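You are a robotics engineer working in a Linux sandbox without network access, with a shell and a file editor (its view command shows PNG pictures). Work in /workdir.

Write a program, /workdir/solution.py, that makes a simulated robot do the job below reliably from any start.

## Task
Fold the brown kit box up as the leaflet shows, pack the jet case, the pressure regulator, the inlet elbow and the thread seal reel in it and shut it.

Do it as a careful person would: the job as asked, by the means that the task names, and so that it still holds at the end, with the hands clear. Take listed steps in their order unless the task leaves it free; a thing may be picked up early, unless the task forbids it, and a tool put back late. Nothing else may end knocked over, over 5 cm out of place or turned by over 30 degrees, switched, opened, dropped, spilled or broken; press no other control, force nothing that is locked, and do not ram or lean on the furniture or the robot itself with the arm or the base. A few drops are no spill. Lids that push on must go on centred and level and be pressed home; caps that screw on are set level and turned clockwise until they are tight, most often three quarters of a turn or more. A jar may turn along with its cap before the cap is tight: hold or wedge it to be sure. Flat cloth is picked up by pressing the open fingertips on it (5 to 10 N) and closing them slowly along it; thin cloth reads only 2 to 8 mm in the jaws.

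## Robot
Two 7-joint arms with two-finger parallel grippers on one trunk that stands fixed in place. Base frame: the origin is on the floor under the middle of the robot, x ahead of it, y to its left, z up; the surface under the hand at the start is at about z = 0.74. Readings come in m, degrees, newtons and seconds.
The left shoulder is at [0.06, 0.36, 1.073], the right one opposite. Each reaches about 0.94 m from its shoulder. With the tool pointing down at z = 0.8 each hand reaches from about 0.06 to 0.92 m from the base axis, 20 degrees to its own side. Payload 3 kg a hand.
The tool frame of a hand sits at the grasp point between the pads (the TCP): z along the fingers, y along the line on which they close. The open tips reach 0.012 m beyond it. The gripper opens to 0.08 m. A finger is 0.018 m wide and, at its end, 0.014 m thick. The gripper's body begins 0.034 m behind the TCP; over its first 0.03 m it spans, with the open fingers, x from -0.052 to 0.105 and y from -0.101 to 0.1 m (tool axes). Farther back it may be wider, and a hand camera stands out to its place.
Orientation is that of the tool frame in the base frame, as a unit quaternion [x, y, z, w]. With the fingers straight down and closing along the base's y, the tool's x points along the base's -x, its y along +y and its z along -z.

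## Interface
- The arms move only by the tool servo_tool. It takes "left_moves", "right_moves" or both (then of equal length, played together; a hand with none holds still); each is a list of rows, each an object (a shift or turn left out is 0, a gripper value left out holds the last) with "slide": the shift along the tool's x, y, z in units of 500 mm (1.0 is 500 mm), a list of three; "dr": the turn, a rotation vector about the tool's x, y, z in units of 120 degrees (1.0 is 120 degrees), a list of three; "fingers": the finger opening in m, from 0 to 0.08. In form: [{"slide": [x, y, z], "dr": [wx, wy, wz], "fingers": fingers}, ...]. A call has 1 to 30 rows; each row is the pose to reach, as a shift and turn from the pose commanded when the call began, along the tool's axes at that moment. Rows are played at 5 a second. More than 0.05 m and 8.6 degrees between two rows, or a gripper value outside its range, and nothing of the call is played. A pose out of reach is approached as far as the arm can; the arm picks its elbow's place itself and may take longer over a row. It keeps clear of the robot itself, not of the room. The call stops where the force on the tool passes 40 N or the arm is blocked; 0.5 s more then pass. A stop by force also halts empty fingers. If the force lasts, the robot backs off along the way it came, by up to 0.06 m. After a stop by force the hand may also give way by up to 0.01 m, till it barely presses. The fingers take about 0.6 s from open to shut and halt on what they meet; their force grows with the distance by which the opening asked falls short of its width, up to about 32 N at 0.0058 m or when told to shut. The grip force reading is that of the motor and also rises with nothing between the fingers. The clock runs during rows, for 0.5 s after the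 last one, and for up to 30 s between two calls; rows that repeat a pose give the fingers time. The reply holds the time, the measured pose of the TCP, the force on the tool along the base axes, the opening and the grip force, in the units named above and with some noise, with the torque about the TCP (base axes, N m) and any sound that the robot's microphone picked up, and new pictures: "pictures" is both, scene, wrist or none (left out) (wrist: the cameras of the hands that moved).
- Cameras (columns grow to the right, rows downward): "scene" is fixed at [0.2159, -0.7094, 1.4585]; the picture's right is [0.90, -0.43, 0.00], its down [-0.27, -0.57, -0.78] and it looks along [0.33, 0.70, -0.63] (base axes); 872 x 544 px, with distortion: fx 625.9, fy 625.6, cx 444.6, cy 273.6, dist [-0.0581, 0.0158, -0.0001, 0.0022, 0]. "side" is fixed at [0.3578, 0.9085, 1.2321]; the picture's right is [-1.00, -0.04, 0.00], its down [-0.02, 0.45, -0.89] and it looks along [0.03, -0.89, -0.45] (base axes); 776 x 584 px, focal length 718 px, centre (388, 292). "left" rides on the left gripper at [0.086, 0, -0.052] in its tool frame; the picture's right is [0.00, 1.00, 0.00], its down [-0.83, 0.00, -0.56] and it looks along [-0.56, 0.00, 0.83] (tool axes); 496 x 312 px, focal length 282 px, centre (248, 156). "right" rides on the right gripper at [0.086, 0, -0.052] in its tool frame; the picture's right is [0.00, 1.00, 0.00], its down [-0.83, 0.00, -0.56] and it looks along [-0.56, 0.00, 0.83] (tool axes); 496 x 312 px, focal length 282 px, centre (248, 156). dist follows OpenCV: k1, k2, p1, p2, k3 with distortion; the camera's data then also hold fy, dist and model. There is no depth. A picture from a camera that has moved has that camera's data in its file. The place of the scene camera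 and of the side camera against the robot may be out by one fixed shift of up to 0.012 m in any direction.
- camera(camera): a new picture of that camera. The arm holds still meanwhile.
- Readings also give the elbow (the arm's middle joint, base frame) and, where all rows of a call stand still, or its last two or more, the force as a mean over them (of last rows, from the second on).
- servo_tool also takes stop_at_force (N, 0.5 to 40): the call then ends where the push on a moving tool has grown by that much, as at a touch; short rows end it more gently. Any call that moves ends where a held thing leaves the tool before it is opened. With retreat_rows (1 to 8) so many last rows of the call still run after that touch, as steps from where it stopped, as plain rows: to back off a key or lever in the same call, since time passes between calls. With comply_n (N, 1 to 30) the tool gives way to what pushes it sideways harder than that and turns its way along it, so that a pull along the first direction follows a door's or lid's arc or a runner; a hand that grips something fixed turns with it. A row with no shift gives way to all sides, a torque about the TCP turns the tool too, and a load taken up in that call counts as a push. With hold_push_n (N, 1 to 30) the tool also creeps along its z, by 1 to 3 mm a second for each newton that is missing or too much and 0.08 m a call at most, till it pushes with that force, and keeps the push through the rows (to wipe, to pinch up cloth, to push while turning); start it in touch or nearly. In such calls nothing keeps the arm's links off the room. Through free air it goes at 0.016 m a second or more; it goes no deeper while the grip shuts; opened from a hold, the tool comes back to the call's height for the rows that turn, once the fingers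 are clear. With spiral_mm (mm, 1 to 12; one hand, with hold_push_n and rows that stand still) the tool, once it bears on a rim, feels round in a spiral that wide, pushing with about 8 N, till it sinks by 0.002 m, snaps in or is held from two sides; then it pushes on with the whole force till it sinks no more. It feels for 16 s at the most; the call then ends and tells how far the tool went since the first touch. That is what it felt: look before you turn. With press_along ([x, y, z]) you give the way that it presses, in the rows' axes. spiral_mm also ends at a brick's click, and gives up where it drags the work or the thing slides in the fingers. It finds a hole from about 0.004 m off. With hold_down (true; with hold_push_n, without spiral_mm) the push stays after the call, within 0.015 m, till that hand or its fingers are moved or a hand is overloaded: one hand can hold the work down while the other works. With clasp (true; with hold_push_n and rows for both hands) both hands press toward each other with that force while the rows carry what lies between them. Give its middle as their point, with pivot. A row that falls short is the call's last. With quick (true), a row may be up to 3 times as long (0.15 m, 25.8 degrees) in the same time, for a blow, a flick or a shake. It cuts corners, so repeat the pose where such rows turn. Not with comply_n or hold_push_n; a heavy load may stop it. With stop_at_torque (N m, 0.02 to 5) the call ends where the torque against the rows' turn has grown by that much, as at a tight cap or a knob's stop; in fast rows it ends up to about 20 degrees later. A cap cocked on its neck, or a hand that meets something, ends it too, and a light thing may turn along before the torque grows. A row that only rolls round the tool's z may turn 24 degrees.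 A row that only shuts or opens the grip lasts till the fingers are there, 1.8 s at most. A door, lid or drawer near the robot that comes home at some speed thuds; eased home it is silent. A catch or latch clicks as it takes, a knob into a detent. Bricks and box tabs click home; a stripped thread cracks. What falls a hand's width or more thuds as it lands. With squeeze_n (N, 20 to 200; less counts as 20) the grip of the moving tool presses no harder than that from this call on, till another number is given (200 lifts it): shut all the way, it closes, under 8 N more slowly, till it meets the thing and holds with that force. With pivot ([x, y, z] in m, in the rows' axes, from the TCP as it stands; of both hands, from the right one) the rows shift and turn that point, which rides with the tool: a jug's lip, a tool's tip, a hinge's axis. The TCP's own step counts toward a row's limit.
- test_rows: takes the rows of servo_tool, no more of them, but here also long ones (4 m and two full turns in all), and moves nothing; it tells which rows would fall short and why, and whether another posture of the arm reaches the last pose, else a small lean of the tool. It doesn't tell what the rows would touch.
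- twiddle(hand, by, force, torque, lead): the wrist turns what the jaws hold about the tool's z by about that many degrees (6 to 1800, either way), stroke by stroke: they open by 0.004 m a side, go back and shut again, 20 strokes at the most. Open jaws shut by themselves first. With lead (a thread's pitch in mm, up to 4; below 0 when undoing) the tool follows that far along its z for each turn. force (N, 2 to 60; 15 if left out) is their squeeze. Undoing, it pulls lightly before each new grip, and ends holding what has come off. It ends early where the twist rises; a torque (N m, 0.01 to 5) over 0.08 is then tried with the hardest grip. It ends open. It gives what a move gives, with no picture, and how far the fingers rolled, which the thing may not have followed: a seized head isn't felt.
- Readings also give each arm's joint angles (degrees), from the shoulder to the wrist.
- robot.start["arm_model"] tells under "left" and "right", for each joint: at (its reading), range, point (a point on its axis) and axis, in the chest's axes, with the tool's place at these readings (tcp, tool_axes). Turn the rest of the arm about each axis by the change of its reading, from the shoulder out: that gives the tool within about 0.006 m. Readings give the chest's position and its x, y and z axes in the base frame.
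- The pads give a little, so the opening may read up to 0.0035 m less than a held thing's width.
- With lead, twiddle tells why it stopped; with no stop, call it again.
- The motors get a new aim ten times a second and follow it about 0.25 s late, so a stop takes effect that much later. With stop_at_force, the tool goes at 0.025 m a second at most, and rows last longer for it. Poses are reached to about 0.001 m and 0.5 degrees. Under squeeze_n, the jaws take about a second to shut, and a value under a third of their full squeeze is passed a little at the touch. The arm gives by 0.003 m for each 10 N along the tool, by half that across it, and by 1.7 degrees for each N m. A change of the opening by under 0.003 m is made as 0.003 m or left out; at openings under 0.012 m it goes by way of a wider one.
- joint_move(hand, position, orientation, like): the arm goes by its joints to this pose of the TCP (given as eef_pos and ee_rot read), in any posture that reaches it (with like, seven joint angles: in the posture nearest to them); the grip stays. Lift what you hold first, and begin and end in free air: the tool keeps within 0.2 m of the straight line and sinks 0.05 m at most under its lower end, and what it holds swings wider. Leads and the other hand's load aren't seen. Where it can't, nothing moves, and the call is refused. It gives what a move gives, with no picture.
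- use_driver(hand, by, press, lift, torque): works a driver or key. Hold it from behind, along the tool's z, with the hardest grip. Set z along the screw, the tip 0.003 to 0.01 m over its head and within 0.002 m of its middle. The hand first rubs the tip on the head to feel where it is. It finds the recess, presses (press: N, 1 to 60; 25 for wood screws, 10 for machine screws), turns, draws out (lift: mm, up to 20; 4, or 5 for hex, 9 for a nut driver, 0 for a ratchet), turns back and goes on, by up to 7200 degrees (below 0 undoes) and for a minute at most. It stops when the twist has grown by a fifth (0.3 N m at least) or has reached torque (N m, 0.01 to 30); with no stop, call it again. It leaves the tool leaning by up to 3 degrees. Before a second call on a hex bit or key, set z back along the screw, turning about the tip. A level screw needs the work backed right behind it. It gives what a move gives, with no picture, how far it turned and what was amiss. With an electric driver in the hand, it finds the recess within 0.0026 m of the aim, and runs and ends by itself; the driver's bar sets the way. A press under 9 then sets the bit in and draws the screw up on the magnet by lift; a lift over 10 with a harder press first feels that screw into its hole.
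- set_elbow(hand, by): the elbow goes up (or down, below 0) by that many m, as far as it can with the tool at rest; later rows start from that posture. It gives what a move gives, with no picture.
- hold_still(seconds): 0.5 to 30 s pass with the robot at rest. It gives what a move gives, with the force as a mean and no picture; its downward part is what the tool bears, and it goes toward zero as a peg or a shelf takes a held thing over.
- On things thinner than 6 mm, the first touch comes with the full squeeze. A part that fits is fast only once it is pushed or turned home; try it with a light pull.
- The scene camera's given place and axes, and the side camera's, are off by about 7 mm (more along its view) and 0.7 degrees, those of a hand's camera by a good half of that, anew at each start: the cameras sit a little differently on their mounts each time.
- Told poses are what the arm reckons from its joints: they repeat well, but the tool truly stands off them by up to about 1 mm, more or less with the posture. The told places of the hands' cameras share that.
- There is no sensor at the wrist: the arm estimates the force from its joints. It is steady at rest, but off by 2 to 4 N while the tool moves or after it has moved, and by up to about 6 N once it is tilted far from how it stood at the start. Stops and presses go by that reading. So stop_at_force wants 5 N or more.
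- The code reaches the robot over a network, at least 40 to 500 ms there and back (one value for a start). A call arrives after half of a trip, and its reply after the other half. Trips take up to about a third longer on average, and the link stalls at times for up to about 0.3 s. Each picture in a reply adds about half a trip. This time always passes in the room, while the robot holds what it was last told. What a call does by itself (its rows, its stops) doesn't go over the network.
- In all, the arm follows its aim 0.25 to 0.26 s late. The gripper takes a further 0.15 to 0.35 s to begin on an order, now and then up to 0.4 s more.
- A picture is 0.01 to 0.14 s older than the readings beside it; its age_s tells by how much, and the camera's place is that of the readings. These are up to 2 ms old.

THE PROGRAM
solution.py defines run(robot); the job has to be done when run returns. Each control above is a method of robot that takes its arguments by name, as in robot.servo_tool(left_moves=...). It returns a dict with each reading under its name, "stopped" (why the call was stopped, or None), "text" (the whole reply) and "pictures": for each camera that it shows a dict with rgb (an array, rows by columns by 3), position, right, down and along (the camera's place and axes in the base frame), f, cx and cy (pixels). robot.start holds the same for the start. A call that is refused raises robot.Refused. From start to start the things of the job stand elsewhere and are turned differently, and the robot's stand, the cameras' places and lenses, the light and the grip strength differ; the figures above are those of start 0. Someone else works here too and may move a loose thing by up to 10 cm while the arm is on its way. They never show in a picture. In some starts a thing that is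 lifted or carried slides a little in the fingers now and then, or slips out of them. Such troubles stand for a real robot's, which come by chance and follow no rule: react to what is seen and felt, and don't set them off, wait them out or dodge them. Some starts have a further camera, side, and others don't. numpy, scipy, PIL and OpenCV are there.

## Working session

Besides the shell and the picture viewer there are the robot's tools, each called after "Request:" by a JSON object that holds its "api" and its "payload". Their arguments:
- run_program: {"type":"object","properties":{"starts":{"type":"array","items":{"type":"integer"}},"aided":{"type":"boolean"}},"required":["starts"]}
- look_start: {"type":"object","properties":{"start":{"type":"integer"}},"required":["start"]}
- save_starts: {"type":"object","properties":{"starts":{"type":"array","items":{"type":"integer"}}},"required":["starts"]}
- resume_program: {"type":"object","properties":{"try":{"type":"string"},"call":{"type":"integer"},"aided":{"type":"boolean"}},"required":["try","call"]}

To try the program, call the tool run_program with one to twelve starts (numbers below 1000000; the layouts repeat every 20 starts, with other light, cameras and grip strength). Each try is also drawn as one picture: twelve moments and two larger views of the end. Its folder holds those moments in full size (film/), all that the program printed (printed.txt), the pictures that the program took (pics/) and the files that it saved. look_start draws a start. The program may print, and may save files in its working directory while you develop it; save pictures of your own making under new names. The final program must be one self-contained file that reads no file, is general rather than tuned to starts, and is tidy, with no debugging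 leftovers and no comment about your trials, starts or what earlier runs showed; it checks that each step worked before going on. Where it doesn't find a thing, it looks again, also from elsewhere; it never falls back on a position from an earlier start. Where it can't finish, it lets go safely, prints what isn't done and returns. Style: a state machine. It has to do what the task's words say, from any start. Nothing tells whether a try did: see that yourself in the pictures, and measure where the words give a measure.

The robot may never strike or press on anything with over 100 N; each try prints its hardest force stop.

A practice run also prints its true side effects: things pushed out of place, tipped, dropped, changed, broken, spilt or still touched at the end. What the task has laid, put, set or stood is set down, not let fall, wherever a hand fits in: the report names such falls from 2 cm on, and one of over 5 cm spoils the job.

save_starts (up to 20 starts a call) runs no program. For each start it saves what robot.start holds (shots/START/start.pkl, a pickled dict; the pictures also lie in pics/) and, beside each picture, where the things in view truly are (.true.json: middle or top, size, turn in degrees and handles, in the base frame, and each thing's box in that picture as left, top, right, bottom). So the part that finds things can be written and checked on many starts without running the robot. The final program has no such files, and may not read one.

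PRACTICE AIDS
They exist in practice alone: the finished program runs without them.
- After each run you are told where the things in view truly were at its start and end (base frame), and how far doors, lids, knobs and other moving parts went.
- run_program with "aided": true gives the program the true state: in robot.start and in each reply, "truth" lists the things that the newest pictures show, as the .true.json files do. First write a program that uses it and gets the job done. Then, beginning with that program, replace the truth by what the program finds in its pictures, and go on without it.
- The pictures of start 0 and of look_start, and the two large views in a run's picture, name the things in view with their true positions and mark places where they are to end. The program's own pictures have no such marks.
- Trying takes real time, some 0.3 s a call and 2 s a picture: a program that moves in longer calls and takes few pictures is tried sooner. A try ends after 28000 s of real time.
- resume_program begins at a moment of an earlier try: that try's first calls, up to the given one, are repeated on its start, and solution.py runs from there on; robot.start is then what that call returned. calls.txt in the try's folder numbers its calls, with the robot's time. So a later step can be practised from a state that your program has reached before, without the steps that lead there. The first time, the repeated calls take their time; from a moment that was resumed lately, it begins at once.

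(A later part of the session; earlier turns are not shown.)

```bash
cd /workdir && cat p4_site.py p5_arms.py
```

```text
# ---------------------------------------------------------------- the table, the leaflet and the parts

class Grid:
    """A level raster: rows along the base's x, columns along its y."""

    def __init__(self, low, high, cell):
        self.low, self.cell = vec(*low), cell
        self.points = np.stack(np.meshgrid(*[np.arange(a, b, cell) for a, b in zip(low, high)], indexing='ij'), -1)
        self.shape = self.points.shape[:2]

    def pixels(self, view, height):
        points = np.concatenate([self.points, np.full(self.shape + (1,), TABLE + height)], -1)
        return view.project(points)[0]

    def index(self, points):
        """(column, row) of points, as OpenCV counts."""
        return ((np.asarray(points)[..., :2] - self.low) / self.cell)[..., ::-1]

    def paint(self, polygons):
        mask = np.zeros(self.shape, np.uint8)
        for polygon in polygons:
            cv2.fillPoly(mask, [np.int32(self.index(polygon) * 16)], 1, shift=4)
        return mask

    def distance_to(self, mask):
        return cv2.distanceTransform(np.uint8(mask == 0), cv2.DIST_L2, 5) * self.cell

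    def read(self, image, points):
        index = self.index(points)
        return sample(image, index if index.ndim == 3 else index.reshape(1, -1, 2)).reshape(index.shape[:-1])


ROOM = Grid((0.0, -0.95), (1.05, 0.95), 0.004)


def footprint(box):
    return [face for slab in box.slabs().values() for face in slab]


def rectangle(x0, x1, y0, y1):
    return np.array([(x0, y0, 0), (x1, y0, 0), (x1, y1, 0), (x0, y1, 0)], float)


def best_match(score, grid, outlines, band):
    """Slide each outline (polygons about the origin) over score; returns (merit, index, place)."""
    reach = max(np.abs(polygon[:, :2]).max() for outline in outlines for polygon in outline) + band
    half = int(reach / grid.cell) + 1
    stencil = Grid((-half * grid.cell,) * 2, ((half + 0.5) * grid.cell,) * 2, grid.cell)
    padded = cv2.copyMakeBorder(np.float32(score), half, half, half, half, cv2.BORDER_CONSTANT, value=0)
    best = (-np.inf, 0, None)
    for index, outline in enumerate(outlines):
        inside = stencil.paint(outline)
        around = (stencil.distance_to(inside) < band) & (inside == 0)
        template = np.float32(inside / inside.sum() - around / around.sum()) / 2
        _, merit, _, (column, row) = cv2.minMaxLoc(cv2.matchTemplate(padded, template, cv2.TM_CCORR))
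        if merit > best[0]:
            best = (merit, index, grid.points[row, column])
    return best


def search_box(views, shapes):
    """Look for the box anywhere on the table; shapes are its possible flips and turns."""
    score, seen = np.zeros(ROOM.shape), np.full(ROOM.shape, 1e-6)
    for view in views:
        pixels = ROOM.pixels(view, 0.3 * shapes[0].height())
        score += sample(view.clear * np.where(view.card, 1.0, np.where(view.table, -1.0, -0.4)), pixels)
        seen += sample(view.clear, pixels)
    shapes = [shape.but({'x': 0, 'y': 0}) for shape in shapes]
    merit, index, (x, y) = best_match(score / seen, ROOM, [footprint(shape) for shape in shapes], 0.03)
    if merit < 0.45:
        raise Trouble('the box is not to be seen')
    return shapes[index].but({'x': x, 'y': y})


class Site:
    """Where the table top and the leaflet's stand are."""

    def __init__(self, views, box):
        green = np.uint8(np.any([sample(view.table & view.clear, ROOM.pixels(view, 0)) > 0.5 for view in views], 0))
        green = cv2.morphologyEx(green, cv2.MORPH_OPEN, np.ones((3, 3)))
        _, labels, stats, _ = cv2.connectedComponentsWithStats(green)
        large = np.isin(labels, 1 + np.flatnonzero(stats[1:, cv2.CC_STAT_AREA] > 0.25 * stats[1:, cv2.CC_STAT_AREA].max()))
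        top = cv2.fillConvexPoly(np.zeros(ROOM.shape, np.uint8), cv2.convexHull(cv2.findNonZero(np.uint8(large))), 1)
        self.to_edge = ROOM.distance_to(top == 0)
        seen = np.any([sample(view.clear, ROOM.pixels(view, 0)) > 0.5 for view in views], 0)
        taken = (self.to_edge > 0.012) & seen & (green == 0) & (ROOM.distance_to(ROOM.paint(footprint(box))) > 0.008)
        core = cv2.morphologyEx(np.uint8(taken), cv2.MORPH_OPEN, np.ones((19, 19)))
        self.to_stand = ROOM.distance_to(taken & (ROOM.distance_to(core) < 0.04))

    def work_place(self, flip):
        """The pose in which both hands can work all round the box."""
        shape = Box(0, -0.06 * flip, 0, flip)
        rim = np.vstack([np.linspace((x, -0.2, 0), (x, 0.33, 0), 40) for x in (-0.15, 0.15)])
        best = None
        for x in np.arange(0.38, 0.553, 0.004):
            points = shape.but({'x': x}).world(rim)
            cost = (abs(x - 0.54) + 30 * max(0, 0.065 - ROOM.read(self.to_stand, points).min())
                    + 6 * max(0, 0.015 - ROOM.read(self.to_edge - ROOM.distance_to(self.to_edge > 0), points).min()))
            if best is None or cost < best[0]:
                best = (cost, x)
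        return shape.but({'x': best[1]})


def disc(radius):
    return np.array([(radius * cos(a), radius * sin(a), 0) for a in range(0, 360, 20)])


class Kind(NamedTuple):
    outline: list           # polygons, seen from above
    area: float
    seen_at: float          # height at which that outline shows
    period: float           # degrees after which it looks the same
    width: float            # between the fingers
    grips: list             # (point, direction in which the fingers close), in the outline's frame
    slot: tuple             # its place in the box
    across: bool            # there the fingers close along the box's x, else along its y


PARTS = {
    'jet case': Kind([rectangle(-0.03, 0.03, -0.018, 0.018)], 0.0023, 0.011, 180, 0.036,
                     [((0, 0), 90)], (-0.043, -0.020), False),
    'pressure regulator': Kind([rectangle(-0.02, 0.02, -0.02, 0.02), rectangle(-0.033, 0.033, -0.007, 0.007)],
                               0.002, 0.016, 180, 0.040, [((0, 0), 90)], (0.041, -0.019), False),
    'inlet elbow': Kind([rectangle(-0.022, 0.022, -0.022, -0.003), rectangle(-0.022, -0.003, -0.022, 0.022)],
                        0.0013, 0.012, 360, 0.042, [((0, -0.008), 0), ((-0.008, 0), 90)], (-0.040, 0.036), True),
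    'thread seal reel': Kind([disc(0.025)], 0.0022, 0.010, 1, 0.050,
                             [((0, 0), angle) for angle in range(0, 180, 15)], (0.036, 0.037), True)}


def foreign(view, box):
    """Mask of the pixels that show neither the table nor the box's card."""
    own = cv2.dilate(view.silhouette(box), np.ones((7, 7))) > 0
    card = view.card & own
    if card.sum() > 200:
        warmth, yellow = np.median(view.warmth[card]), np.median(view.yellow[card])
        card = own & (np.abs(view.warmth - warmth) < 0.09) & (np.abs(view.yellow - yellow) < 0.22)
    dim = view.rgb.max(2) < 0.3 * np.median(view.rgb.max(2))
    return (view.warmth > -0.25) & ~card & ~(dim & own) & view.clear


def name_by_colour(warmth, yellow):
    if np.mean((warmth > 0.5) & (yellow < 0.2 * warmth)) > 0.1:
        return 'pressure regulator'
    if np.mean((yellow > 0.55) & (yellow > 2 * warmth)) > 0.3:
        return 'thread seal reel'
    if np.mean((warmth > 0.33) & (yellow < 1.3 * warmth)) > 0.12:
        return 'jet case'
    if np.mean(yellow > 0.15) > 0.4:
        return 'inlet elbow'
    return None


def match_part(kind, points):
    """How well a kind's outline covers a blob's points, and its place and turn then."""
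    patch = Grid((-0.06, -0.06), (0.06, 0.06), 0.001)
    outside = patch.distance_to(patch.paint(kind.outline))
    centre = patch.points[outside == 0].mean(0)
    best = (np.inf, None, None)
    for turn in np.arange(0.0, kind.period, 2):
        axes = rot(Z, turn)[:2, :2]
        place = points.mean(0) - axes @ centre
        stray = np.sqrt(np.mean(patch.read(outside, np.clip((points - place) @ axes, -0.058, 0.058)) ** 2))
        if stray < best[0]:
            best = (stray, place, turn)
    return best


def find_parts(view, box, site, grid):
    """name: (misfit, place, turn) of each part that a picture shows within grid."""
    height = 0.011
    pixels = grid.pixels(view, height)
    clear = sample(view.clear, pixels) > 0.99
    on_table = (ROOM.read(site.to_edge, grid.points) > 0.008) & (ROOM.read(site.to_stand, grid.points) > 0.008)
    odd = np.uint8((sample(foreign(view, box), pixels) > 0.5) & on_table)
    odd = cv2.morphologyEx(odd, cv2.MORPH_OPEN, np.ones((2 * round(0.0028 / grid.cell) + 1,) * 2))
    warmth, yellow = sample(view.warmth, pixels), sample(view.yellow, pixels)
    camera = view.camera()[0]
    found = {}
    for contour in cv2.findContours(odd, cv2.RETR_EXTERNAL, cv2.CHAIN_APPROX_NONE)[0]:
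        blob = cv2.fillPoly(np.zeros_like(odd), [contour], 1)
        whole = clear[cv2.dilate(blob, np.ones((3, 3))) > 0].all()
        blob = blob > 0
        name = name_by_colour(warmth[blob], yellow[blob])
        if name and whole and 0.5 < blob.sum() * grid.cell ** 2 / PARTS[name].area < 2.0:
            misfit, place, turn = match_part(PARTS[name], grid.points[blob])
            place = place + (camera[:2] - place) * (PARTS[name].seen_at - height) / (camera[2] - TABLE - height)
            if misfit < found.get(name, (0.006,))[0]:
                found[name] = (misfit, place, turn)
    return found


# ---------------------------------------------------------------- the arms

SIDE = {'left': 1, 'right': -1}
DOWN = upright(-X)
FAST = 0.045                    # metres per row in free air
OPEN = 0.08
SHOULDER = {hand: vec(0.06, 0.36 * side, 0) for hand, side in SIDE.items()}


class Pose(NamedTuple):
    place: np.ndarray           # of the TCP
    axes: np.ndarray
    opening: float = None       # None leaves the fingers as they are
    step: float = FAST          # metres per row on the way there

    def shifted(self, by, step=FAST):
        return Pose(self.place + by, self.axes, None, step)


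def lean_and_yaw(axes, hand):
    """Split tool axes into a lean (rotation vector) and a yaw within that wrist's range, in radians."""
    swing = np.cross(-Z, axes[:, 2])
    lean = swing * np.arccos(np.clip(-axes[2, 2], -1, 1)) / (np.linalg.norm(swing) + 1e-12)
    level = cv2.Rodrigues(-lean)[0] @ axes
    inward = wrap(SIDE[hand] * np.degrees(np.arctan2(-level[1, 0], -level[0, 0])) + 35) - 35
    return vec(*lean[:2], np.radians(SIDE[hand] * inward))


def between(start, end, share, hand):
    turn = (1 - share) * lean_and_yaw(start.axes, hand) + share * lean_and_yaw(end.axes, hand)
    axes = cv2.Rodrigues(turn * (1, 1, 0))[0] @ cv2.Rodrigues(turn * Z)[0] @ DOWN
    return Pose(start.place + (end.place - start.place) * share, axes, end.opening)


def rows_needed(start, end, hand):
    turn = np.degrees(lean_and_yaw(end.axes, hand) - lean_and_yaw(start.axes, hand))
    shift = np.linalg.norm(end.place - start.place)
    return int(np.ceil(max(shift / end.step, (np.linalg.norm(turn[:2]) + abs(turn[2])) / 8.3, 1) - 1e-6))


class Arms:
    """Plays paths of poses and keeps track of what each hand was last told."""

    def __init__(self, robot):
        self.robot, self.reply = robot, robot.start
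        self.aim = {hand: self.measured(hand) for hand in HANDS}
        self.clicks = 0

    def measured(self, hand):
        return Pose(vec(*self.reply[f'{hand}_eef_pos']), Rotation.from_quat(self.reply[f'{hand}_ee_rot']).as_matrix())

    def width(self, hand):
        return self.reply[f'{hand}_gripper_width']

    def force(self, hand):
        return vec(*self.reply[f'{hand}_force'])

    def take(self, reply):
        self.reply = reply
        self.clicks += sum(line.count('click') for line in reply['text'].splitlines() if line.startswith('heard'))

    def wait(self, seconds):
        self.take(self.robot.hold_still(seconds=seconds))

    def picture(self, hand):
        return self.robot.camera(camera=hand)['pictures'][hand]

    def play(self, paths, touch=None, laden=False):
        """Move the hands together through equally many poses each.

        With touch (N) the move ends where the push has grown by that much; returns whether it did.
        A laden hand is to lose nothing on the way."""
        rows = {hand: [] for hand in paths}
        for legs in zip(*[zip([self.aim[hand], *path], path) for hand, path in paths.items()]):
            count = max(rows_needed(*leg, hand) for hand, leg in zip(paths, legs))
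            for hand, leg in zip(paths, legs):
                rows[hand] += [between(*leg, k / count, hand) for k in range(1, count + 1)]
        while any(rows.values()):
            count = min(self.rows_in_a_call(hand, poses) for hand, poses in rows.items())
            earlier = dict(self.aim)
            hitch = self.send({hand: poses[:count] for hand, poses in rows.items()}, touch)
            if not hitch:
                rows = {hand: poses[count:] for hand, poses in rows.items()}
                continue
            if touch and 'as was asked' in hitch:
                return True
            row = min(count, max(map(int, re.findall(r'\d+', hitch.split('(')[0])), default=count))
            if 'left the tool' in hitch and not laden:
                # Card that slides off the fingers ends the call and lets the other hand's push go: take both up again.
                for hand in set(HANDS) - set(paths):
                    self.move(hand, earlier[hand]._replace(step=0.002))
                return self.play({hand: poses[row - 1:] for hand, poses in rows.items()}, touch)
            lack = re.search(r'short by ([\d.]+) m and ([\d.]+) degrees', hitch)
            if lack and float(lack[1]) < 0.008 and float(lack[2]) < 7:
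                return self.play({hand: poses[row:] for hand, poses in rows.items()}, touch, laden)
            raise Trouble(hitch)
        return False

    def rows_in_a_call(self, hand, poses):
        too_far = [np.linalg.norm(turn_between(self.aim[hand].axes, pose.axes)) > 115 for pose in poses[:30]]
        return too_far.index(True) if any(too_far) else len(too_far)

    def send(self, rows, touch):
        """Play one call.  Returns why it ended early, or None."""
        request = {'stop_at_force': touch} if touch else {}
        for hand, poses in rows.items():
            start = self.aim[hand]
            request[f'{hand}_moves'] = [
                {'slide': ((pose.place - start.place) @ start.axes / 0.5).tolist(),
                 'dr': (turn_between(start.axes, pose.axes) / 120).tolist(),
                 **({} if pose.opening is None else {'fingers': float(pose.opening)})} for pose in poses]
        self.take(self.robot.servo_tool(**request))
        if self.reply['stopped']:
            self.aim = {hand: self.measured(hand) for hand in HANDS}
            return self.reply['stopped']
        short = next((line for line in self.reply['text'].splitlines() if 'out of reach' in line), None)
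        for hand, poses in rows.items():
            self.aim[hand] = self.measured(hand) if short else poses[-1]._replace(opening=None)
        return short

    def move(self, hand, *poses, touch=None, laden=False):
        return self.play({hand: poses}, touch, laden)

    def grip(self, hand, opening):
        self.move(hand, self.aim[hand]._replace(opening=opening))

    def travel(self, goals, height):
        """Back out along the fingers, go across with the TCP at least height above the table, and down to each hand's goal."""
        paths = {}
        for hand, goal in goals.items():
            start = self.aim[hand]
            level = TABLE + height
            paths[hand] = [start.shifted(start.axes[:, 2] / start.axes[2, 2] * max(0, level - start.place[2])),
                           goal._replace(place=goal.place + Z * max(0, level - goal.place[2]), step=FAST), goal]
        self.play(paths)
        for hand in goals:
            self.raise_elbow(hand)

    def raise_elbow(self, hand):
        """An elbow that has swung sideways brings the forearms together: put it back on top."""
        place, axes = self.aim[hand][:2]
        sideways = unit(np.cross(Z, place - 0.2 * axes[:, 2] - SHOULDER[hand]))
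        if abs(sideways @ (self.reply[f'{hand}_elbow'] - SHOULDER[hand])) > 0.08:
            self.take(self.robot.set_elbow(hand=hand, by=0.3))

    def mend_posture(self, hand):
        """Bring an arm whose elbow has wandered back to its easy posture, with the tool where it is."""
        if abs(self.reply[f'{hand}_joint angles'][2]) > 25:
            place, axes = self.aim[hand][:2]
            try:
                self.take(self.robot.joint_move(hand=hand, position=place.tolist(), like=[8, 0, 4, 130, 0, 50, 10],
                                                orientation=Rotation.from_matrix(axes).as_quat().tolist()))
            except self.robot.Refused:
                return
            self.aim[hand] = self.measured(hand)
```

```bash
cd /workdir && sed -n 1,370p p6_job.py
```

```text
# ---------------------------------------------------------------- the job

POSE = {'x': 0.01, 'y': 0.01, 'yaw': 3}                 # how far a loose box may be from where it was
FROM_BACK = rot(X, -40) @ upright(-Y)                   # a hand that holds down and leans out of the way
FROM_FRONT = rot(X, 40) @ upright(Y)
ON_WALL = rot(X, 38) @ upright(-Y)
WALL_TOP = vec(0, -0.076, 0.053)
LID = FLAP_Y - LID_Y
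FLAP = FLAP_EDGE - FLAP_Y
WING = 0.0425
HANDLE_X = 0.05                                         # where the flap is pinched
STRIP = [{'front': float(front), 'top': min(bend, 90.0), 'inner': max(bend - 90.0, 0.0)}
         for front in range(0, 91, 6) for bend in range(0, 181, 15)]
COVER = [{'back': 0.0, 'lid': 0.0, crease: float(angle), 'flap': float(flap)}
         for crease in ('back', 'lid') for angle in range(0, 61, 3) for flap in range(0, 91, 10)]
AJAR = [{'back': float(back), 'lid': float(lid)} for back in range(12, 89, 4) for lid in range(2, back + 9, 6)]
PART_TIP = 0.008                                        # height of the finger tips over a part's foot
LOW, OVER = 0.032, 0.068                                # how high a part is carried over the table and over the box


def arc(radius, start, end, spacing=5):
    return [(radius * cos(a), radius * sin(a)) for a in np.linspace(start, end, int(abs(end - start) / spacing) + 2)]


def on_strip(front, bend, along):
    """How far out from the base and how high a point of the inner wall is."""
    return WALL * cos(front) + along * cos(front + bend), WALL * sin(front) + along * sin(front + bend)


def on_lid(slope, wall, along, out=0.0):
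    """A point of the lid, given the slope of the lid and of the back wall."""
    return vec(0, BASE_Y + 0.051 * cos(wall) + along * cos(slope) - out * sin(slope),
               0.001 + 0.051 * sin(wall) + along * sin(slope) + out * cos(slope))



def flap_way(slope):
    """How the back hand presses a raised lid and then its flap flat, with the fingers clear of the flap's edge."""
    stages = [(s, s + 55) for s in np.linspace(slope, 0, 5)] + [(0, flap) for flap in (45, 35, 25, 15)]
    return [(on_lid(s, s, LID) + 0.032 * vec(0, cos(flap), sin(flap)), rot(X, -np.clip(78 - flap, 0, 40)) @ upright(-Y))
            for s, flap in stages]


class Skills:
    """What the states are made of: looking, holding down, folding and carrying."""

    def __init__(self, robot):
        self.arms = Arms(robot)
        self.mounts = {hand: np.zeros(6) for hand in HANDS}
        self.box = self.site = None
        self.parts = {}             # name: (place, turn)
        self.packed = []
        self.load = None            # (hand, part, pose in which it was picked)
        self.visits = dict.fromkeys(STEPS, 0)
        self.holding = set()        # the hands that press the box down
        self.scans = ()             # the creases that the present step may leave at any angle

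    @property
    def front(self):
        return 'right' if self.box.flip > 0 else 'left'

    @property
    def back(self):
        return 'left' if self.box.flip > 0 else 'right'

    def own_end(self, hand):
        return Y if hand == self.back else -Y

    def at(self, point, axes, offset=(0, 0, TIP), opening=None, step=FAST):
        """The pose that puts the tool's point offset on a point of the box frame."""
        return Pose(self.box.world(vec(*point) - axes @ vec(*offset)),
                    self.box.axes() @ axes @ np.diag([1, self.box.flip, 1]), opening, step)

    def travel(self, goals):
        for hand in set(goals) & self.holding:
            self.lift_off(hand)
        self.arms.travel(goals, max(0.10, self.box.height() + 0.05) if self.box else 0.15)

    def rest(self, *hands):
        """Take hands out of each other's way."""
        self.travel({hand: Pose(vec(0.48, 0.42 * SIDE[hand], TABLE + 0.3), DOWN) for hand in hands})
        for hand in hands:
            self.arms.mend_posture(hand)

    # looking

    def look(self, hand):
        return View(self.arms.picture(hand), hand, self.mounts, self.arms.width(hand))

    def overview(self, spread=0.3):
        views = []
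        for lean, x, z in ((30, 0.50, 1.17), (8, 0.52, 1.15)):
            self.travel({hand: Pose(vec(x, spread * SIDE[hand], z), rot(Y, lean) @ DOWN, 0.0) for hand in HANDS})
            views += [self.look(hand) for hand in HANDS]
        return views

    def track(self, views, *scans):
        """Bring the model up to date.  Each scan lists the angles at which some creases may be."""
        scanned = {name for candidates in scans for name in candidates[0]}
        pose = {key: slack * (0.4 if self.holding else 1) for key, slack in POSE.items()}
        box = fit_box(views, self.box, pose, (0.015, 0.008, 0.004), unknown=scanned)[0]
        for candidates in scans:
            box = likeliest(views, box, candidates)
        creases = {name: 4 for name in PANELS if abs(box.state[name]) > 2 or name in scanned}
        box, agreeing = fit_box(views, box, {**pose, **creases}, (0.008, 0.004, 0.002))
        if agreeing < 20 or share_of_table(views, box) > 0.06:
            raise Trouble('the box is not where it was')
        self.box = box

    def viewpoint(self, hand, point, axes):
        """A pose over a point of the box frame, kept far enough from the shoulder to be easy for the arm."""
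        pose = self.at(point, axes, opening=0.0)
        away = (pose.place - SHOULDER[hand]) * (1, 1, 0)
        return pose._replace(place=pose.place + unit(away) * max(0, 0.37 - np.linalg.norm(away)))

    def inspect(self, *scans):
        """Look at the whole box from both ends."""
        self.scans = scans
        height = max(0.16, self.box.height() + 0.07)
        self.travel({self.front: self.viewpoint(self.front, (-0.02, -0.16, height), rot(Z, 60) @ DOWN),
                     self.back: self.viewpoint(self.back, (-0.02, 0.28, height), rot(Z, -60) @ DOWN)})
        for hand in HANDS:
            self.arms.mend_posture(hand)
        self.track([self.look(hand) for hand in HANDS], *scans)

    def check(self, hand, point, *scans):
        """Look at some creases with one hand, from over a point of the box frame."""
        self.travel({hand: self.viewpoint(hand, point, upright(self.own_end(hand)))})
        view = self.look(hand)
        self.track([view], *scans)
        return view

    def expect(self, crease, least, complaint):
        if self.box.state[crease] < least:
            raise Trouble(complaint)

    # holding down

    def on_tips(self, point, axes, step):
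        """The pose that puts the lower edges of both open finger tips on a point."""
        return self.at(point, axes, (HALF if axes[2, 0] < -0.01 else -HALF, 0, TIP), OPEN, step)

    def hold_down(self, hand, point, axes, way=(), push=24):
        """Press on a point with both finger tips, coming by way of some other (point, axes)."""
        point = vec(*point)
        way = [*way, (point + Z * 0.008, axes)]
        self.travel({hand: self.on_tips(*way[0], FAST).shifted(Z * 0.02)._replace(opening=OPEN)})
        depth = 0.005
        self.arms.move(hand, *[self.on_tips(*place, 0.012) for place in way],
                       *[self.on_tips(point + Z * z, axes, step) for z, step in ((0.002, 0.002), (-0.002, 0.001), (-depth, 0.002))])
        while self.arms.force(hand)[2] < push - 2.5 and depth < 0.013:
            depth += min((push - self.arms.force(hand)[2]) / 3000, 0.004)
            self.arms.move(hand, self.on_tips(point - Z * depth, axes, 0.002))
        if self.arms.force(hand)[2] < push / 2:
            raise Trouble('the box is not under the hand')
        self.holding.add(hand)

    def lift_off(self, hand):
        self.holding.remove(hand)
        self.arms.move(hand, self.arms.aim[hand].shifted(Z * 0.014, 0.005))

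    def hold_tray(self):
        """The front hand presses the front wall down, along the arc on which the tray may have tipped."""
        if self.front not in self.holding:
            self.hold_down(self.front, WALL_TOP, ON_WALL, [(WALL_TOP + (0, 0.009, 0.022), ON_WALL)], 22)

    # folding

    def finger(self, crease, out, camera_side, opening=OPEN):
        """A function that puts the inner edge of the outer finger tip so far out and up from a crease."""
        axes = rot(np.cross(Z, out), np.degrees(0.0025 / opening)) @ upright(camera_side)
        edge = (0, np.sign(axes[:, 1] @ out) * opening / 2, TIP)
        return lambda u, z, step=0.01: self.at(crease + out * u + Z * (z + 0.0005), axes, edge, opening, step)

    def catch_edge(self, hand, finger, u, z, push):
        """Press a finger pad against the edge at u and z with that force.  Returns how far in it was sent."""
        height = z - 0.005 if z > 0.013 else -0.001
        self.travel({hand: finger(u + 0.008, height + 0.013, FAST)})
        self.arms.move(hand, finger(u + 0.008, height + 0.004, 0.005), finger(u + 0.008, height, 0.001),
                       finger(u + 0.004, height, 0.002))
        outward = unit(finger(1, 0).place - finger(0, 0).place)
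        free, overlap = self.arms.force(hand) @ outward, 0.004
        while True:
            self.arms.move(hand, finger(u - overlap, height, 0.002))
            lack = push + free - self.arms.force(hand) @ outward
            if lack < 1.5 or overlap > 0.011:
                return overlap
            overlap += min(lack / 2500, 0.003)

    def raise_edge(self, hand, name, finger, length, viewpoint):
        """Lift a flat panel by the friction of a finger pad on its edge, till it stays off the table."""
        for _ in range(5):
            if self.box.state[name] > 22:
                return
            overlap = self.catch_edge(hand, finger, length, 0, 0.75 / length)
            way = [(length - np.interp(angle, (20, 45), (overlap, 0.005))) * vec(cos(angle), sin(angle))
                   for angle in range(0, 71, 5)]
            self.arms.move(hand, *[finger(*p) for p in way], finger(0.6 * length, length + 0.005),
                           finger(length + 0.007, length + 0.005, FAST))
            self.check(hand, viewpoint, angles(name, 0, 60))
        self.expect(name, 22, 'a panel does not come off the table')

    def stand_up(self, hand, name, finger, length, angle=90):
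        """Hook a raised panel by its edge and bring it upright."""
        start = np.clip(self.box.state[name] - 10, 18, 60)
        way = [(u, z - 0.011) for u, z in arc(length, start, angle, 8)]
        self.travel({hand: finger(way[0][0] + 0.01, way[0][1], FAST)})
        self.arms.move(hand, *[finger(*p) for p in way])

    def fold_over(self, hand, finger, length, lowest):
        """Push an upright panel inward and down to that height, from where it springs back to upright."""
        radius = length - 0.012
        self.arms.move(hand, *[finger(u + 0.001, z + 0.002, 0.008) for u, z in arc(radius, 90, 156, 12)])
        for z in np.arange(0.013, 0.002, -0.002):
            self.arms.move(hand, finger(-radius, z, 0.002))
            if (self.arms.measured(hand).place[2] < finger(-radius, lowest).place[2]
                    or np.linalg.norm(self.arms.force(hand)) > 30):
                break
        self.arms.wait(0.5)
        self.arms.move(hand, *[finger(u + 0.002, z + 0.004, 0.015) for u, z in arc(radius + 0.004, 165, 65, 20)],
                       finger(0.025, length + 0.02, FAST))

    def fold_side(self, s):
        hand, name, length = self.back, ('side', s), SIDE_EDGE - SIDE_X
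        viewpoint = (0, 0.2, 0.16)
        ears = [{('ear', s, -1): float(angle), ('ear', s, 1): float(angle)} for angle in range(-48, 1, 4)]
        self.inspect(angles(name, 0, 100), ears)
        if self.box.state[name] > 78:
            return
        self.hold_down(self.front, (-0.02 * s, -0.123, CARD), rot(X, 45) @ upright(Y))
        self.check(hand, viewpoint)
        finger = self.finger(vec(s * SIDE_X, -0.017, 0), s * X, Y)
        self.raise_edge(hand, name, finger, length, viewpoint)
        self.stand_up(hand, name, finger, length)
        self.fold_over(hand, finger, length, 0.0175)
        self.box = self.box.but({name: 88.0, **ears[6]})
        self.check(hand, viewpoint, angles(name, 30, 100), ears)
        self.expect(name, 76, 'a side does not stay up')

    def fold_ear(self, s, e):
        """Pinch an ear and turn it well past square.  A back ear that stood out would block the back wall."""
        hand = self.front
        peak, seconds = (156, 4.0) if e > 0 else (152, 1.0)

        def pose(angle, opening=0.0):
            along = vec(-s * sin(angle), e * cos(angle), 0)
            return self.at(vec(s * SIDE_X, e * EAR_Y, 0.033) + 0.05 * along, upright(s * along), opening=opening, step=0.02)

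        now = self.box.state['ear', s, e]
        start = np.clip(now, 15, 70)
        self.travel({hand: pose(min(now, 70), 0.07)._replace(axes=pose(start).axes)})
        self.arms.move(hand, pose(start, 0.05))
        self.pinch_card(hand)
        self.arms.move(hand, *[pose(angle) for angle in np.linspace(start, peak, 19)])
        self.arms.wait(seconds)
        self.arms.move(hand, *[pose(angle) for angle in np.linspace(peak - 8, 96, 8)])
        self.arms.grip(hand, 0.03)
        self.box = self.box.but({('ear', s, e): 87.0})

    def on_flap(self, slope, tilt, opening=None, out=0.03, stretch=0.0):
        """The pose that pinches the flap, tilted toward the tray, with lid and back wall at that slope."""
        lean = rot(X, tilt)
        return self.at(on_lid(slope, slope, LID + stretch) + lean @ Z * out + X * HANDLE_X, lean @ DOWN, (0, 0, 0), opening, 0.02)

    def take_flap(self):
        """The front hand holds the lid on the table; the back hand stands the flap up and pinches it."""
        hand, viewpoint = self.back, (0, 0.33, 0.13)
        self.inspect(COVER)
        if self.box.state['back'] + self.box.state['lid'] > 12:
            self.flatten_cover()
        self.hold_down(self.front, (-0.01, 0.155, CARD), FROM_FRONT)
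        self.box = self.box.but({'back': 0.0, 'lid': 0.0})
        self.check(hand, viewpoint, angles('flap', 0, 70))
        finger = self.finger(vec(HANDLE_X, FLAP_Y, 0), Y, -X, 0.06)
        self.raise_edge(hand, 'flap', finger, FLAP, viewpoint)
        self.stand_up(hand, 'flap', finger, FLAP)
        self.arms.move(hand, finger(0.001, 0.02), self.on_flap(0, 0, 0.03))
        self.pinch_card(hand)

    def crease_flap(self, slope):
        """Bend the pinched flap only so far that it will still press on the front wall from inside."""
        self.arms.move(self.back, *[self.on_flap(slope, slope + bend, stretch=0.001) for bend in range(-17, 16, 8)])
        self.arms.wait(1.0)
        self.arms.move(self.back, *[self.on_flap(slope, slope + bend) for bend in (2, -10, -22)])
        self.box = self.box.but({'flap': 55.0})

    def lift_cover(self):
        """Raise the back wall by the pinched flap and let it down as far as it springs back."""
        # Holding the flap open spares the lid's crease, so that it is the back wall's that gives.
        self.arms.move(self.back, self.on_flap(0, -22))
        self.travel({self.front: self.at((0, -0.12, 0.12), ON_WALL)})
        self.hold_tray()
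        way = [self.on_flap(slope, np.interp(slope, (24, 80), (-24, 10)), stretch=np.interp(slope, (30, 60), (0.002, 0)))
               for slope in range(8, 89, 8)]
        self.arms.move(self.back, *way)
        self.arms.wait(1.0)
        self.arms.move(self.back, *way[-2:2:-1])
        self.box = self.box.but({'back': 30.0, 'flap': 36.0})

    def flatten_cover(self):
        """The back hand presses lid and flap onto the table and stays on the flap."""
        slope = self.box.state['back'] + self.box.state['lid']
        if slope > 4:
            self.hold_tray()
        self.hold_down(self.back, (0, 0.308, CARD), FROM_BACK, flap_way(slope), 26)
        self.box = self.box.but({'back': 0.0, 'lid': 0.0, 'flap': 0.0})

    def check_cover(self):
        """Let go of the flap and see from the near side that the back wall keeps the lid off the table."""
        self.arms.grip(self.back, 0.05)
        self.travel({self.back: self.viewpoint(self.back, (-0.07, 0.19, 0.23), DOWN)})
        self.track([self.look(self.back)], COVER)
        self.expect('back', 18, 'the back wall is not creased')

    def pinch_card(self, hand):
        self.arms.grip(hand, 0.0)
        if not 0.001 < self.arms.width(hand) < 0.005:
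            raise Trouble('the card is not between the fingers')

    # the parts

    def note_parts(self, views, grid):
        found = {}
        for view in views:
            for name, sighting in find_parts(view, self.box, self.site, grid).items():
                if name not in found or sighting[0] < found[name][0]:
                    found[name] = sighting
        self.parts.update({name: sighting[1:] for name, sighting in found.items()})
        return found

    def search_parts(self, names, views=()):
        """Look over the whole table, from one place after another, till those parts are found."""
        missing = set(names) - set(self.note_parts(views, TABLE_GRID))
        for spread in (0.3, 0.45, 0.18):
            if missing:
                missing -= set(self.note_parts(self.overview(spread), TABLE_GRID))
        if missing:
            raise Trouble(f'the {" and the ".join(sorted(missing))} cannot be found')

    def choose_grip(self, hand, name):
        """The pose over a part that keeps fingers and hand farthest from everything else."""
        kind, (place, turn) = PARTS[name], self.parts[name]
        standing = [face for slab in self.box.slabs().values() for face in slab if face[:, 2].max() > TABLE + 0.012]
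        to_box = ROOM.distance_to(ROOM.paint(standing))
        others = [other for key, (other, _) in self.parts.items() if key != name]
        best = None
        for point, direction in kind.grips:
            for yaw in wrap(turn + direction - 90 + vec(0, 180)):
                inward = wrap(SIDE[hand] * yaw + 35) - 35
                axes = rot(Z, yaw) @ DOWN
                centre = vec(*place, TABLE + PART_TIP + TIP) + rot(Z, turn) @ vec(*point, 0)
                fingers = centre + np.outer((1, -1), axes[:, 1]) * (kind.width / 2 + 0.018)
                body = centre + np.array([(x, y, 0) for x, y in HAND_OUTLINE]) @ axes.T
                room = min([np.linalg.norm(finger[:2] - other) - 0.04 for finger in fingers for other in others] + [1])
                cost = (abs(inward + 30) / 180 + (inward > 95) * 5 + (inward < -170) * 5 + 100 * max(0, 0.015 - room)
                        + 150 * max(0, 0.025 - ROOM.read(self.site.to_stand, body).min())
                        + 10 * max(0, 0.02 - ROOM.read(to_box, fingers).min()))
                if best is None or cost < best[0]:
                    best = (cost, Pose(centre, axes))
        return best[1]

    def pick(self, hand, name):
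        """Take a part from where it now is."""
        kind = PARTS[name]
        opening = min(OPEN, kind.width + 0.024)
        for _ in range(5):
            grip = self.choose_grip(hand, name)
            self.travel({hand: grip.shifted(Z * 0.085)._replace(opening=OPEN)})
            near = Grid(grip.place[:2] - 0.14, grip.place[:2] + 0.14, 0.001)
            if name not in self.note_parts([self.look(hand)], near):
```

```bash
cd /workdir && sed -n 370,730p p6_job.py
```

```text
            if name not in self.note_parts([self.look(hand)], near):
                self.search_parts([name])
                self.rest(*HANDS)
                continue
            earlier, grip = grip, self.choose_grip(hand, name)
            if np.linalg.norm(grip.place - earlier.place) < 0.012:
                break
        else:
            raise Trouble(f'the {name} is not where it was seen')
        self.arms.move(hand, grip.shifted(Z * 0.06)._replace(opening=opening), grip.shifted(Z * 0.022, 0.02))
        if self.arms.move(hand, grip._replace(step=0.005), touch=10):
            raise Trouble(f'a finger met something by the {name}')
        self.arms.grip(hand, 0.0)
        if abs(self.arms.width(hand) - kind.width) > 0.006:
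            raise Trouble(f'the {name} is not between the fingers')
        self.load = (hand, name, self.arms.aim[hand])

    def carry(self, *poses, touch=None):
        """Move with the part in the fingers, noting where it gets to."""
        hand, name, _ = self.load
        before = self.arms.measured(hand)
        try:
            self.arms.move(hand, *poses, touch=touch, laden=True)
        finally:
            (place, turn), after = self.parts[name], self.arms.measured(hand)
            swing = after.axes @ before.axes.T
            self.parts[name] = (after.place[:2] + swing[:2, :2] @ (place - before.place[:2]),
                                turn + np.degrees(np.arctan2(swing[1, 0], swing[0, 0])))
        if self.arms.width(hand) < 0.3 * PARTS[name].width:
            raise Trouble(f'the {name} slipped out')

    def set_down(self, pose):
        hand = self.load[0]
        self.carry(pose.shifted(Z * 0.016, 0.02))
        self.carry(pose.shifted(Z * 0.0005, 0.003), touch=8)
        self.load = None
        self.arms.grip(hand, min(OPEN, self.arms.width(hand) + 0.008))
        self.arms.move(hand, self.arms.aim[hand].shifted(Z * 0.03, 0.015), self.arms.aim[hand].shifted(Z * 0.08))

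    def work_zone(self):
        """Distance to what the blank and the fingers will sweep while the box is folded."""
        goal = self.site.work_place(self.box.flip)
        swept = [goal.world(rectangle(-0.175, 0.175, -0.28, 0.38)), self.box.world(rectangle(-0.19, 0, -0.01, 0.06))]
        for share in np.linspace(0, 1, 8):
            swept += footprint(goal.but({key: goal.state[key] + share * (self.box.state[key] - goal.state[key])
                                         for key in POSE}))
        return ROOM.distance_to(ROOM.paint(swept))

    def free_spot(self, name, zone):
        """The nearest place for a part that is out of the way and easy to reach."""
        spots = ROOM.points
        reach = np.linalg.norm(np.abs(spots) - (0.06, 0.36), axis=-1)
        cost = np.linalg.norm(spots - self.parts[name][0], axis=-1)
        lacks = [3 * (0.06 - zone), 3 * (0.05 - self.site.to_edge), 0.13 - self.site.to_stand, 0.37 - reach,
                 reach - 0.7, 0.15 - np.abs(spots[..., 1]), 10 * (0.02 - self.site.to_edge)]
        lacks += [0.11 - np.linalg.norm(spots - place, axis=-1) for key, (place, _) in self.parts.items() if key != name]
        cost += 30 * sum(np.maximum(lack, 0) for lack in lacks)
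        return spots[np.unravel_index(np.argmin(cost), cost.shape)]


TABLE_GRID = Grid((0.15, -0.85), (0.95, 0.85), 0.002)
HAND_OUTLINE = [(0.105, 0), (-0.052, 0)] + [(x, y) for x in (-0.03, 0.03) for y in (-0.1, -0.05, 0.05, 0.1)]


class Job(Skills):
    """The state machine.  Each state looks first, does what is left of its step and names the next state."""

    def survey(self):
        for spread in (0.3, 0.18, 0.42):
            views = self.overview(spread)
            try:
                self.box = search_box(views, [Box(0, 0, yaw, flip) for flip in (1, -1) for yaw in range(-90, 90, 3)])
                self.track(views)
                break
            except Trouble:
                self.box = None
        else:
            raise Trouble('the blank cannot be found')
        self.site = Site(views, self.box)
        self.search_parts(PARTS, views)
        return 'calibrate'

    def calibrate(self):
        """Measure how the cameras sit on the hands, from views of the flat blank with the wrists turned."""
        views = []
        for yaw, x, height in ((-90, 0, 0.2), (-90, 0, 0.08), (0, -0.08, 0.2), (60, -0.04, 0.13)):
            self.travel({hand: Pose(self.box.world((x, y, height + TIP)), rot(Z, yaw * SIDE[hand]) @ DOWN, OPEN)
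                         for hand, y in ((self.front, -0.14), (self.back, 0.26))})
            views += [self.look(hand) for hand in HANDS]
        box, agreeing = fit_box(views, self.box, POSE, (0.02, 0.012, 0.006, 0.003, 0.002), HANDS)
        if agreeing < 200 or max(share_of_table([view], box) for view in views) > 0.06:
            self.mounts.update({hand: np.zeros(6) for hand in HANDS})
            raise Trouble('the blank has moved')
        self.box = box
        return 'clear'

    def clear(self):
        """Set aside the parts that lie where the box is to be folded."""
        zone = self.work_zone()
        in_the_way = [name for name, (place, _) in self.parts.items() if ROOM.read(zone, place) < 0.042]
        if not in_the_way:
            return 'near_side'
        name = max(in_the_way, key=lambda key: abs(self.parts[key][0][1]))
        hand = 'left' if self.free_spot(name, zone)[1] > 0 else 'right'
        self.rest(*[other for other in HANDS if other != hand])
        self.pick(hand, name)
        spot, grip = self.free_spot(name, zone), self.arms.aim[hand]
        goal = Pose(vec(*spot, grip.place[2]) + DOWN @ grip.axes.T @ vec(*(grip.place[:2] - self.parts[name][0]), 0), DOWN)
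        self.carry(grip.shifted(Z * LOW, 0.016), goal.shifted(Z * LOW, 0.03))
        self.set_down(goal)
        return 'clear'

    def near_side(self):
        self.fold_side(-1)
        return 'shift'

    def shift(self):
        """Slide the blank by its upright side to where both hands can work all round it."""
        self.inspect()
        goal = self.site.work_place(self.box.flip)
        if all(abs(self.box.state[key] - goal.state[key]) < 1.5 * POSE[key] for key in POSE):
            return 'far_side'
        hand, handle = self.back, (-SIDE_X - 0.001, 0.025, 0.025)
        self.rest(self.front)
        self.travel({hand: self.at(handle, upright(Y), opening=0.05, step=0.02)})
        self.pinch_card(hand)
        self.box = self.box.but({key: goal.state[key] for key in POSE})
        self.arms.move(hand, self.at(handle, upright(Y), step=0.01))
        self.arms.grip(hand, 0.04)
        return 'shift'

    def far_side(self):
        self.fold_side(1)
        return 'ears'

    def ears(self):
        names = [('ear', s, e) for e in (-1, 1) for s in (1, -1)]
        self.inspect(*[angles(name, -48, 95) for name in names])
        left = [name for name in names if self.box.state[name] < 60]
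        if left:
            self.hold_down(self.back, (0, 0.265, CARD), FROM_BACK)
            for _, s, e in left:
                self.fold_ear(s, e)
            return 'ears'
        return 'front_wall'

    def front_wall(self):
        """Raise the front wall by the inner wall's edge, pushing so that it creases at the wall top."""
        hand, viewpoint = self.front, (0, -0.2, 0.17)
        finger = self.finger(vec(0, -BASE_Y, 0), -Y, -X)
        self.inspect(STRIP)
        self.hold_down(self.back, (0, 0.122, CARD), FROM_BACK, push=16)
        for _ in range(4):
            self.check(hand, viewpoint, STRIP)
            if self.box.state['front'] > 18 and self.box.state['top'] + self.box.state['inner'] > 28:
                return 'roll_over'
            _, y, z = self.box.spot('inner', 0, FRONT_EDGE)
            self.catch_edge(hand, finger, -y - BASE_Y, z, 8)
            way = arc(0.1, 0, 40) + [on_strip(*p) for p in (
                (25, 45, 0.051), (35, 70, 0.05), (47, 86, 0.049), (58, 88, 0.048))]
            self.arms.move(hand, *[finger(*p) for p in way if p[1] > z - 0.013 or p[0] < 0])
            self.arms.wait(0.5)
            self.arms.move(hand, finger(0.03, 0.09, 0.015), finger(0.08, 0.105, 0.03))
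            self.box = self.box.but({'front': 30.0, 'top': 45.0})
        raise Trouble('the front wall does not come up')

    def roll_over(self):
        """One finger stands the front wall up, the other rolls the inner wall over the ears; then the tabs go home."""
        hand, viewpoint = self.front, (0, -0.2, 0.17)

        def astride(y, z, tilt, gap, opening=None, step=0.008):
            return self.at((0, y, z), rot(X, tilt) @ DOWN, (0, -gap / 2, TIP), gap if opening is None else opening, step)

        if self.back not in self.holding:
            return 'front_wall'
        height = np.clip(self.box.spot('inner', 0, -0.165)[2] - 0.046, 0.022, 0.028)
        self.travel({hand: astride(-0.21, height, 40, 0.06, step=0.03)})
        self.arms.move(hand, *[astride(*p) for p in (
            (-0.15, height, 40, 0.06), (-0.081, 0.028, 40, 0.06), (-0.081, 0.03, 25, 0.052), (-0.081, 0.03, 15, 0.044),
            (-0.081, 0.024, 0, 0.034), (-0.081, 0.018, 0, 0.024), (-0.0825, 0.014, 0, 0.024))])
        self.arms.clicks = 0
        for y, z, tilt, gap in ((-0.080, 0.014, 0, 0.012), (-0.081, 0.015, -5, 0.008), (-0.083, 0.016, -10, 0.008),
                                (-0.083, 0.011, -10, 0.008)):
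            self.arms.move(hand, astride(y, z, tilt, gap, 0.0))
            self.arms.wait(0.5)
            if self.arms.clicks >= 2:
                break
        self.arms.grip(hand, 0.03)
        self.box = self.box.but({'front': 89.0, 'top': 88.0, 'inner': 91.0})
        self.hold_tray()
        self.check(hand, viewpoint, STRIP)
        self.expect('front', 80, 'the tabs are not home')
        self.box = self.box.but({'front': 89.0, 'top': 88.0, 'inner': 91.0})
        return 'back_wall'

    def back_wall(self):
        self.take_flap()
        self.lift_cover()
        self.check_cover()
        return 'wings'

    def wings(self):
        hand = self.front
        if hand not in self.holding:
            self.inspect(COVER, *[angles(('wing', s), 0, 100) for s in (1, -1)])
        self.flatten_cover()
        for s in (1, -1):
            name, viewpoint = ('wing', s), (0.04 * s, 0.09, 0.16)
            finger = self.finger(vec(s * WING_X, 0.208, 0), s * X, -Y)
            self.check(hand, viewpoint, angles(name, 0, 100))
            if self.box.state[name] < 85:
                self.raise_edge(hand, name, finger, WING, viewpoint)
                self.stand_up(hand, name, finger, WING)
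                self.fold_over(hand, finger, WING, 0.007)
                self.box = self.box.but({name: 96.0})
                self.check(hand, viewpoint, angles(name, 30, 110))
            self.expect(name, 85, 'a wing does not stay in')
        return 'flap'

    def flap(self):
        self.take_flap()
        self.crease_flap(0)
        self.arms.grip(self.back, 0.05)
        self.inspect(COVER)
        self.expect('flap', 40, 'the flap does not stay in')
        return 'pack'

    def pack(self):
        """Put the next part in its place, carrying it low till it nears the box."""
        left = [name for name in PARTS if name not in self.packed]
        if not left:
            return 'raise_lid'
        name, kind = left[0], PARTS[left[0]]
        hand = 'left' if self.parts[name][0][1] > self.box.state['y'] + 0.1 * self.box.flip else 'right'
        self.rest(*[other for other in HANDS if other != hand])
        if np.linalg.norm(self.box.local((*self.parts[name][0], TABLE))[:2] - kind.slot) > 0.02:
            self.pick(hand, name)
            grip, place = self.arms.aim[hand], self.parts[name][0]
            goal = self.at((*kind.slot, CARD + PART_TIP), upright(self.own_end(hand)) if kind.across else DOWN)
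            goal = goal.shifted(goal.axes @ grip.axes.T @ vec(*(grip.place[:2] - place), 0))
            x, y, _ = self.box.local(grip.place)
            gate = Pose(self.box.world((0, 0.37 if hand == self.back else -0.14, PART_TIP + TIP)), goal.axes)
            low = [] if abs(x) < 0.15 and -0.14 < y < 0.37 else [gate.shifted(Z * LOW, 0.03)]
            self.carry(grip.shifted(Z * LOW, 0.016), *low, (gate if low else grip).shifted(Z * OVER, 0.03),
                       goal.shifted(Z * OVER, 0.03), goal.shifted(Z * OVER))
            self.set_down(goal)
        view = self.check(hand, 0.04 * self.own_end(hand) + 0.2 * Z)
        spots = self.box.world(disc(0.014) + (*kind.slot, kind.seen_at))
        if sample(foreign(view, self.box), view.project(spots)[0][None]).mean() < 0.4:
            self.search_parts([name])
            raise Trouble(f'the {name} is not in its place')
        self.packed.append(name)
        return 'pack'

    def raise_lid(self):
        """Bring the lid so far off the table that a finger gets behind it."""
        self.take_flap()
        self.lift_cover()
        self.crease_flap(30)
        self.check_cover()
        self.expect('flap', 40, 'the flap does not stay in')
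        return 'shut'

    def shut(self):
        """The back hand swings the lid over; the front hand steadies the tray and tucks the flap in."""
        front, back = self.front, self.back

        def behind(slope, wall, along, lean, step=0.015):
            return self.at(on_lid(slope, wall, along, -0.001), rot(X, -lean) @ upright(Y), (-HALF, 0, TIP), 0.07, step)

        def tuck(y, z, lean=15, step=0.01):
            return self.at((0, y, z), rot(X, lean) @ upright(-Y), (-HALF, 0, TIP), OPEN, step)

        if front not in self.holding:
            self.inspect(AJAR)
            if self.box.state['back'] < 18:
                return 'raise_lid'
            self.hold_tray()
        self.travel({back: behind(19, 19, 0.22, 45, 0.03)})
        self.arms.move(back, behind(19, 19, 0.14, 45, 0.02), *[behind(slope, slope, along, 45) for slope, along in (
            (35, 0.135), (50, 0.13), (65, 0.125), (80, 0.115), (88, 0.09), (92, 0.075))],
            *[behind(slope, 90, 0.07, lean) for slope, lean in ((102, 45), (110, 45), (120, 45), (134, 40))])
        self.lift_off(front)
        self.arms.move(front, tuck(-0.125, 0.08, 30, 0.03), tuck(-0.125, 0.08))
        self.arms.move(back, *[behind(slope, 90, 0.07, lean, 0.006) for slope, lean in ((140, 40), (150, 38), (157, 38))])
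        self.arms.move(front, *[tuck(*p) for p in ((-0.10, 0.075), (-0.091, 0.073), (-0.087, 0.068), (-0.082, 0.064),
                                                   (-0.076, 0.0615), (-0.069, 0.061), (-0.063, 0.061))])
        self.arms.play({back: [behind(slope, 90, 0.07, 38, 0.003) for slope in (163, 167)],
                        front: [tuck(-0.065, 0.061), tuck(-0.069, 0.061)]})
        self.arms.move(front, tuck(-0.1, 0.075), tuck(-0.2, 0.12, step=FAST))
        self.arms.move(back, behind(172, 90, 0.07, 25, 0.004), behind(176.5, 90, 0.07, 15, 0.004))
        for _ in range(2 * self.visits['verify']):
            self.arms.wait(30)          # a lid that has sprung open is held till its creases have eased
        self.arms.move(back, self.arms.aim[back].shifted(Z * 0.02, 0.004))
        self.box = self.box.but({'back': 89.0, 'lid': 90.0, 'flap': 88.0, ('wing', 1): 92.0, ('wing', -1): 92.0})
        return 'verify'

    def verify(self):
        self.inspect(AJAR)
        if self.box.state['back'] + self.box.state['lid'] < 172:
            print('The lid does not stay shut.')
            return 'shut'
        self.rest(*HANDS)
        return None

    def let_go(self):
        """Put a held part back, open the fingers and draw both hands up and away."""
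        if self.load:
            hand, name, grip = self.load
            self.arms.wait(1.0)
            if self.arms.width(hand) > 0.3 * PARTS[name].width:
                now = self.arms.aim[hand]
                self.carry(now.shifted(Z * (grip.place[2] + OVER - now.place[2]), 0.02), grip.shifted(Z * OVER, 0.03))
                self.set_down(grip)
            self.load = None
        for hand in HANDS:
            self.arms.grip(hand, min(OPEN, self.arms.width(hand) + 0.015))
        self.rest(*HANDS)

    def relocate(self):
        """Find the box again, wherever it has got to."""
        views = self.overview()
        yaw = self.box.state['yaw']
        self.box = search_box(views, [self.box.but({'yaw': yaw + turn}) for turn in range(-45, 46, 3)])
        self.track(views, *self.scans)

    def run(self, state='survey'):
        troubled = False
        while state:
            self.visits[state] += 1
            if self.visits[state] > (10 if state in ('clear', 'pack') else 5):
                return self.give_up(state)
            try:
                if troubled:
                    self.let_go()
                    if self.box:
                        self.relocate()
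                    troubled = False
                state = getattr(self, state)()
            except (Trouble, self.arms.robot.Refused) as trouble:
                print(f'{STEPS[state]}: {trouble}')
                troubled = True
        print('The box is folded, packed and shut.')

    def give_up(self, state):
        try:
            self.let_go()
        except (Trouble, self.arms.robot.Refused) as trouble:
            print(f'letting go: {trouble}')
        print('Not done:', ', '.join(list(STEPS.values())[list(STEPS).index(state):]))


STEPS = {'survey': 'finding the things', 'calibrate': 'measuring the blank', 'clear': 'making room',
         'near_side': 'the near side', 'shift': 'placing the blank', 'far_side': 'the far side', 'ears': 'the ears',
         'front_wall': 'the front wall', 'roll_over': 'locking the front wall',
         'back_wall': 'the back wall', 'wings': 'the wings', 'flap': 'the flap',
         'pack': 'packing', 'raise_lid': 'raising the lid', 'shut': 'shutting the lid', 'verify': 'checking the lid'}


def run(robot):
    Job(robot).run()
```

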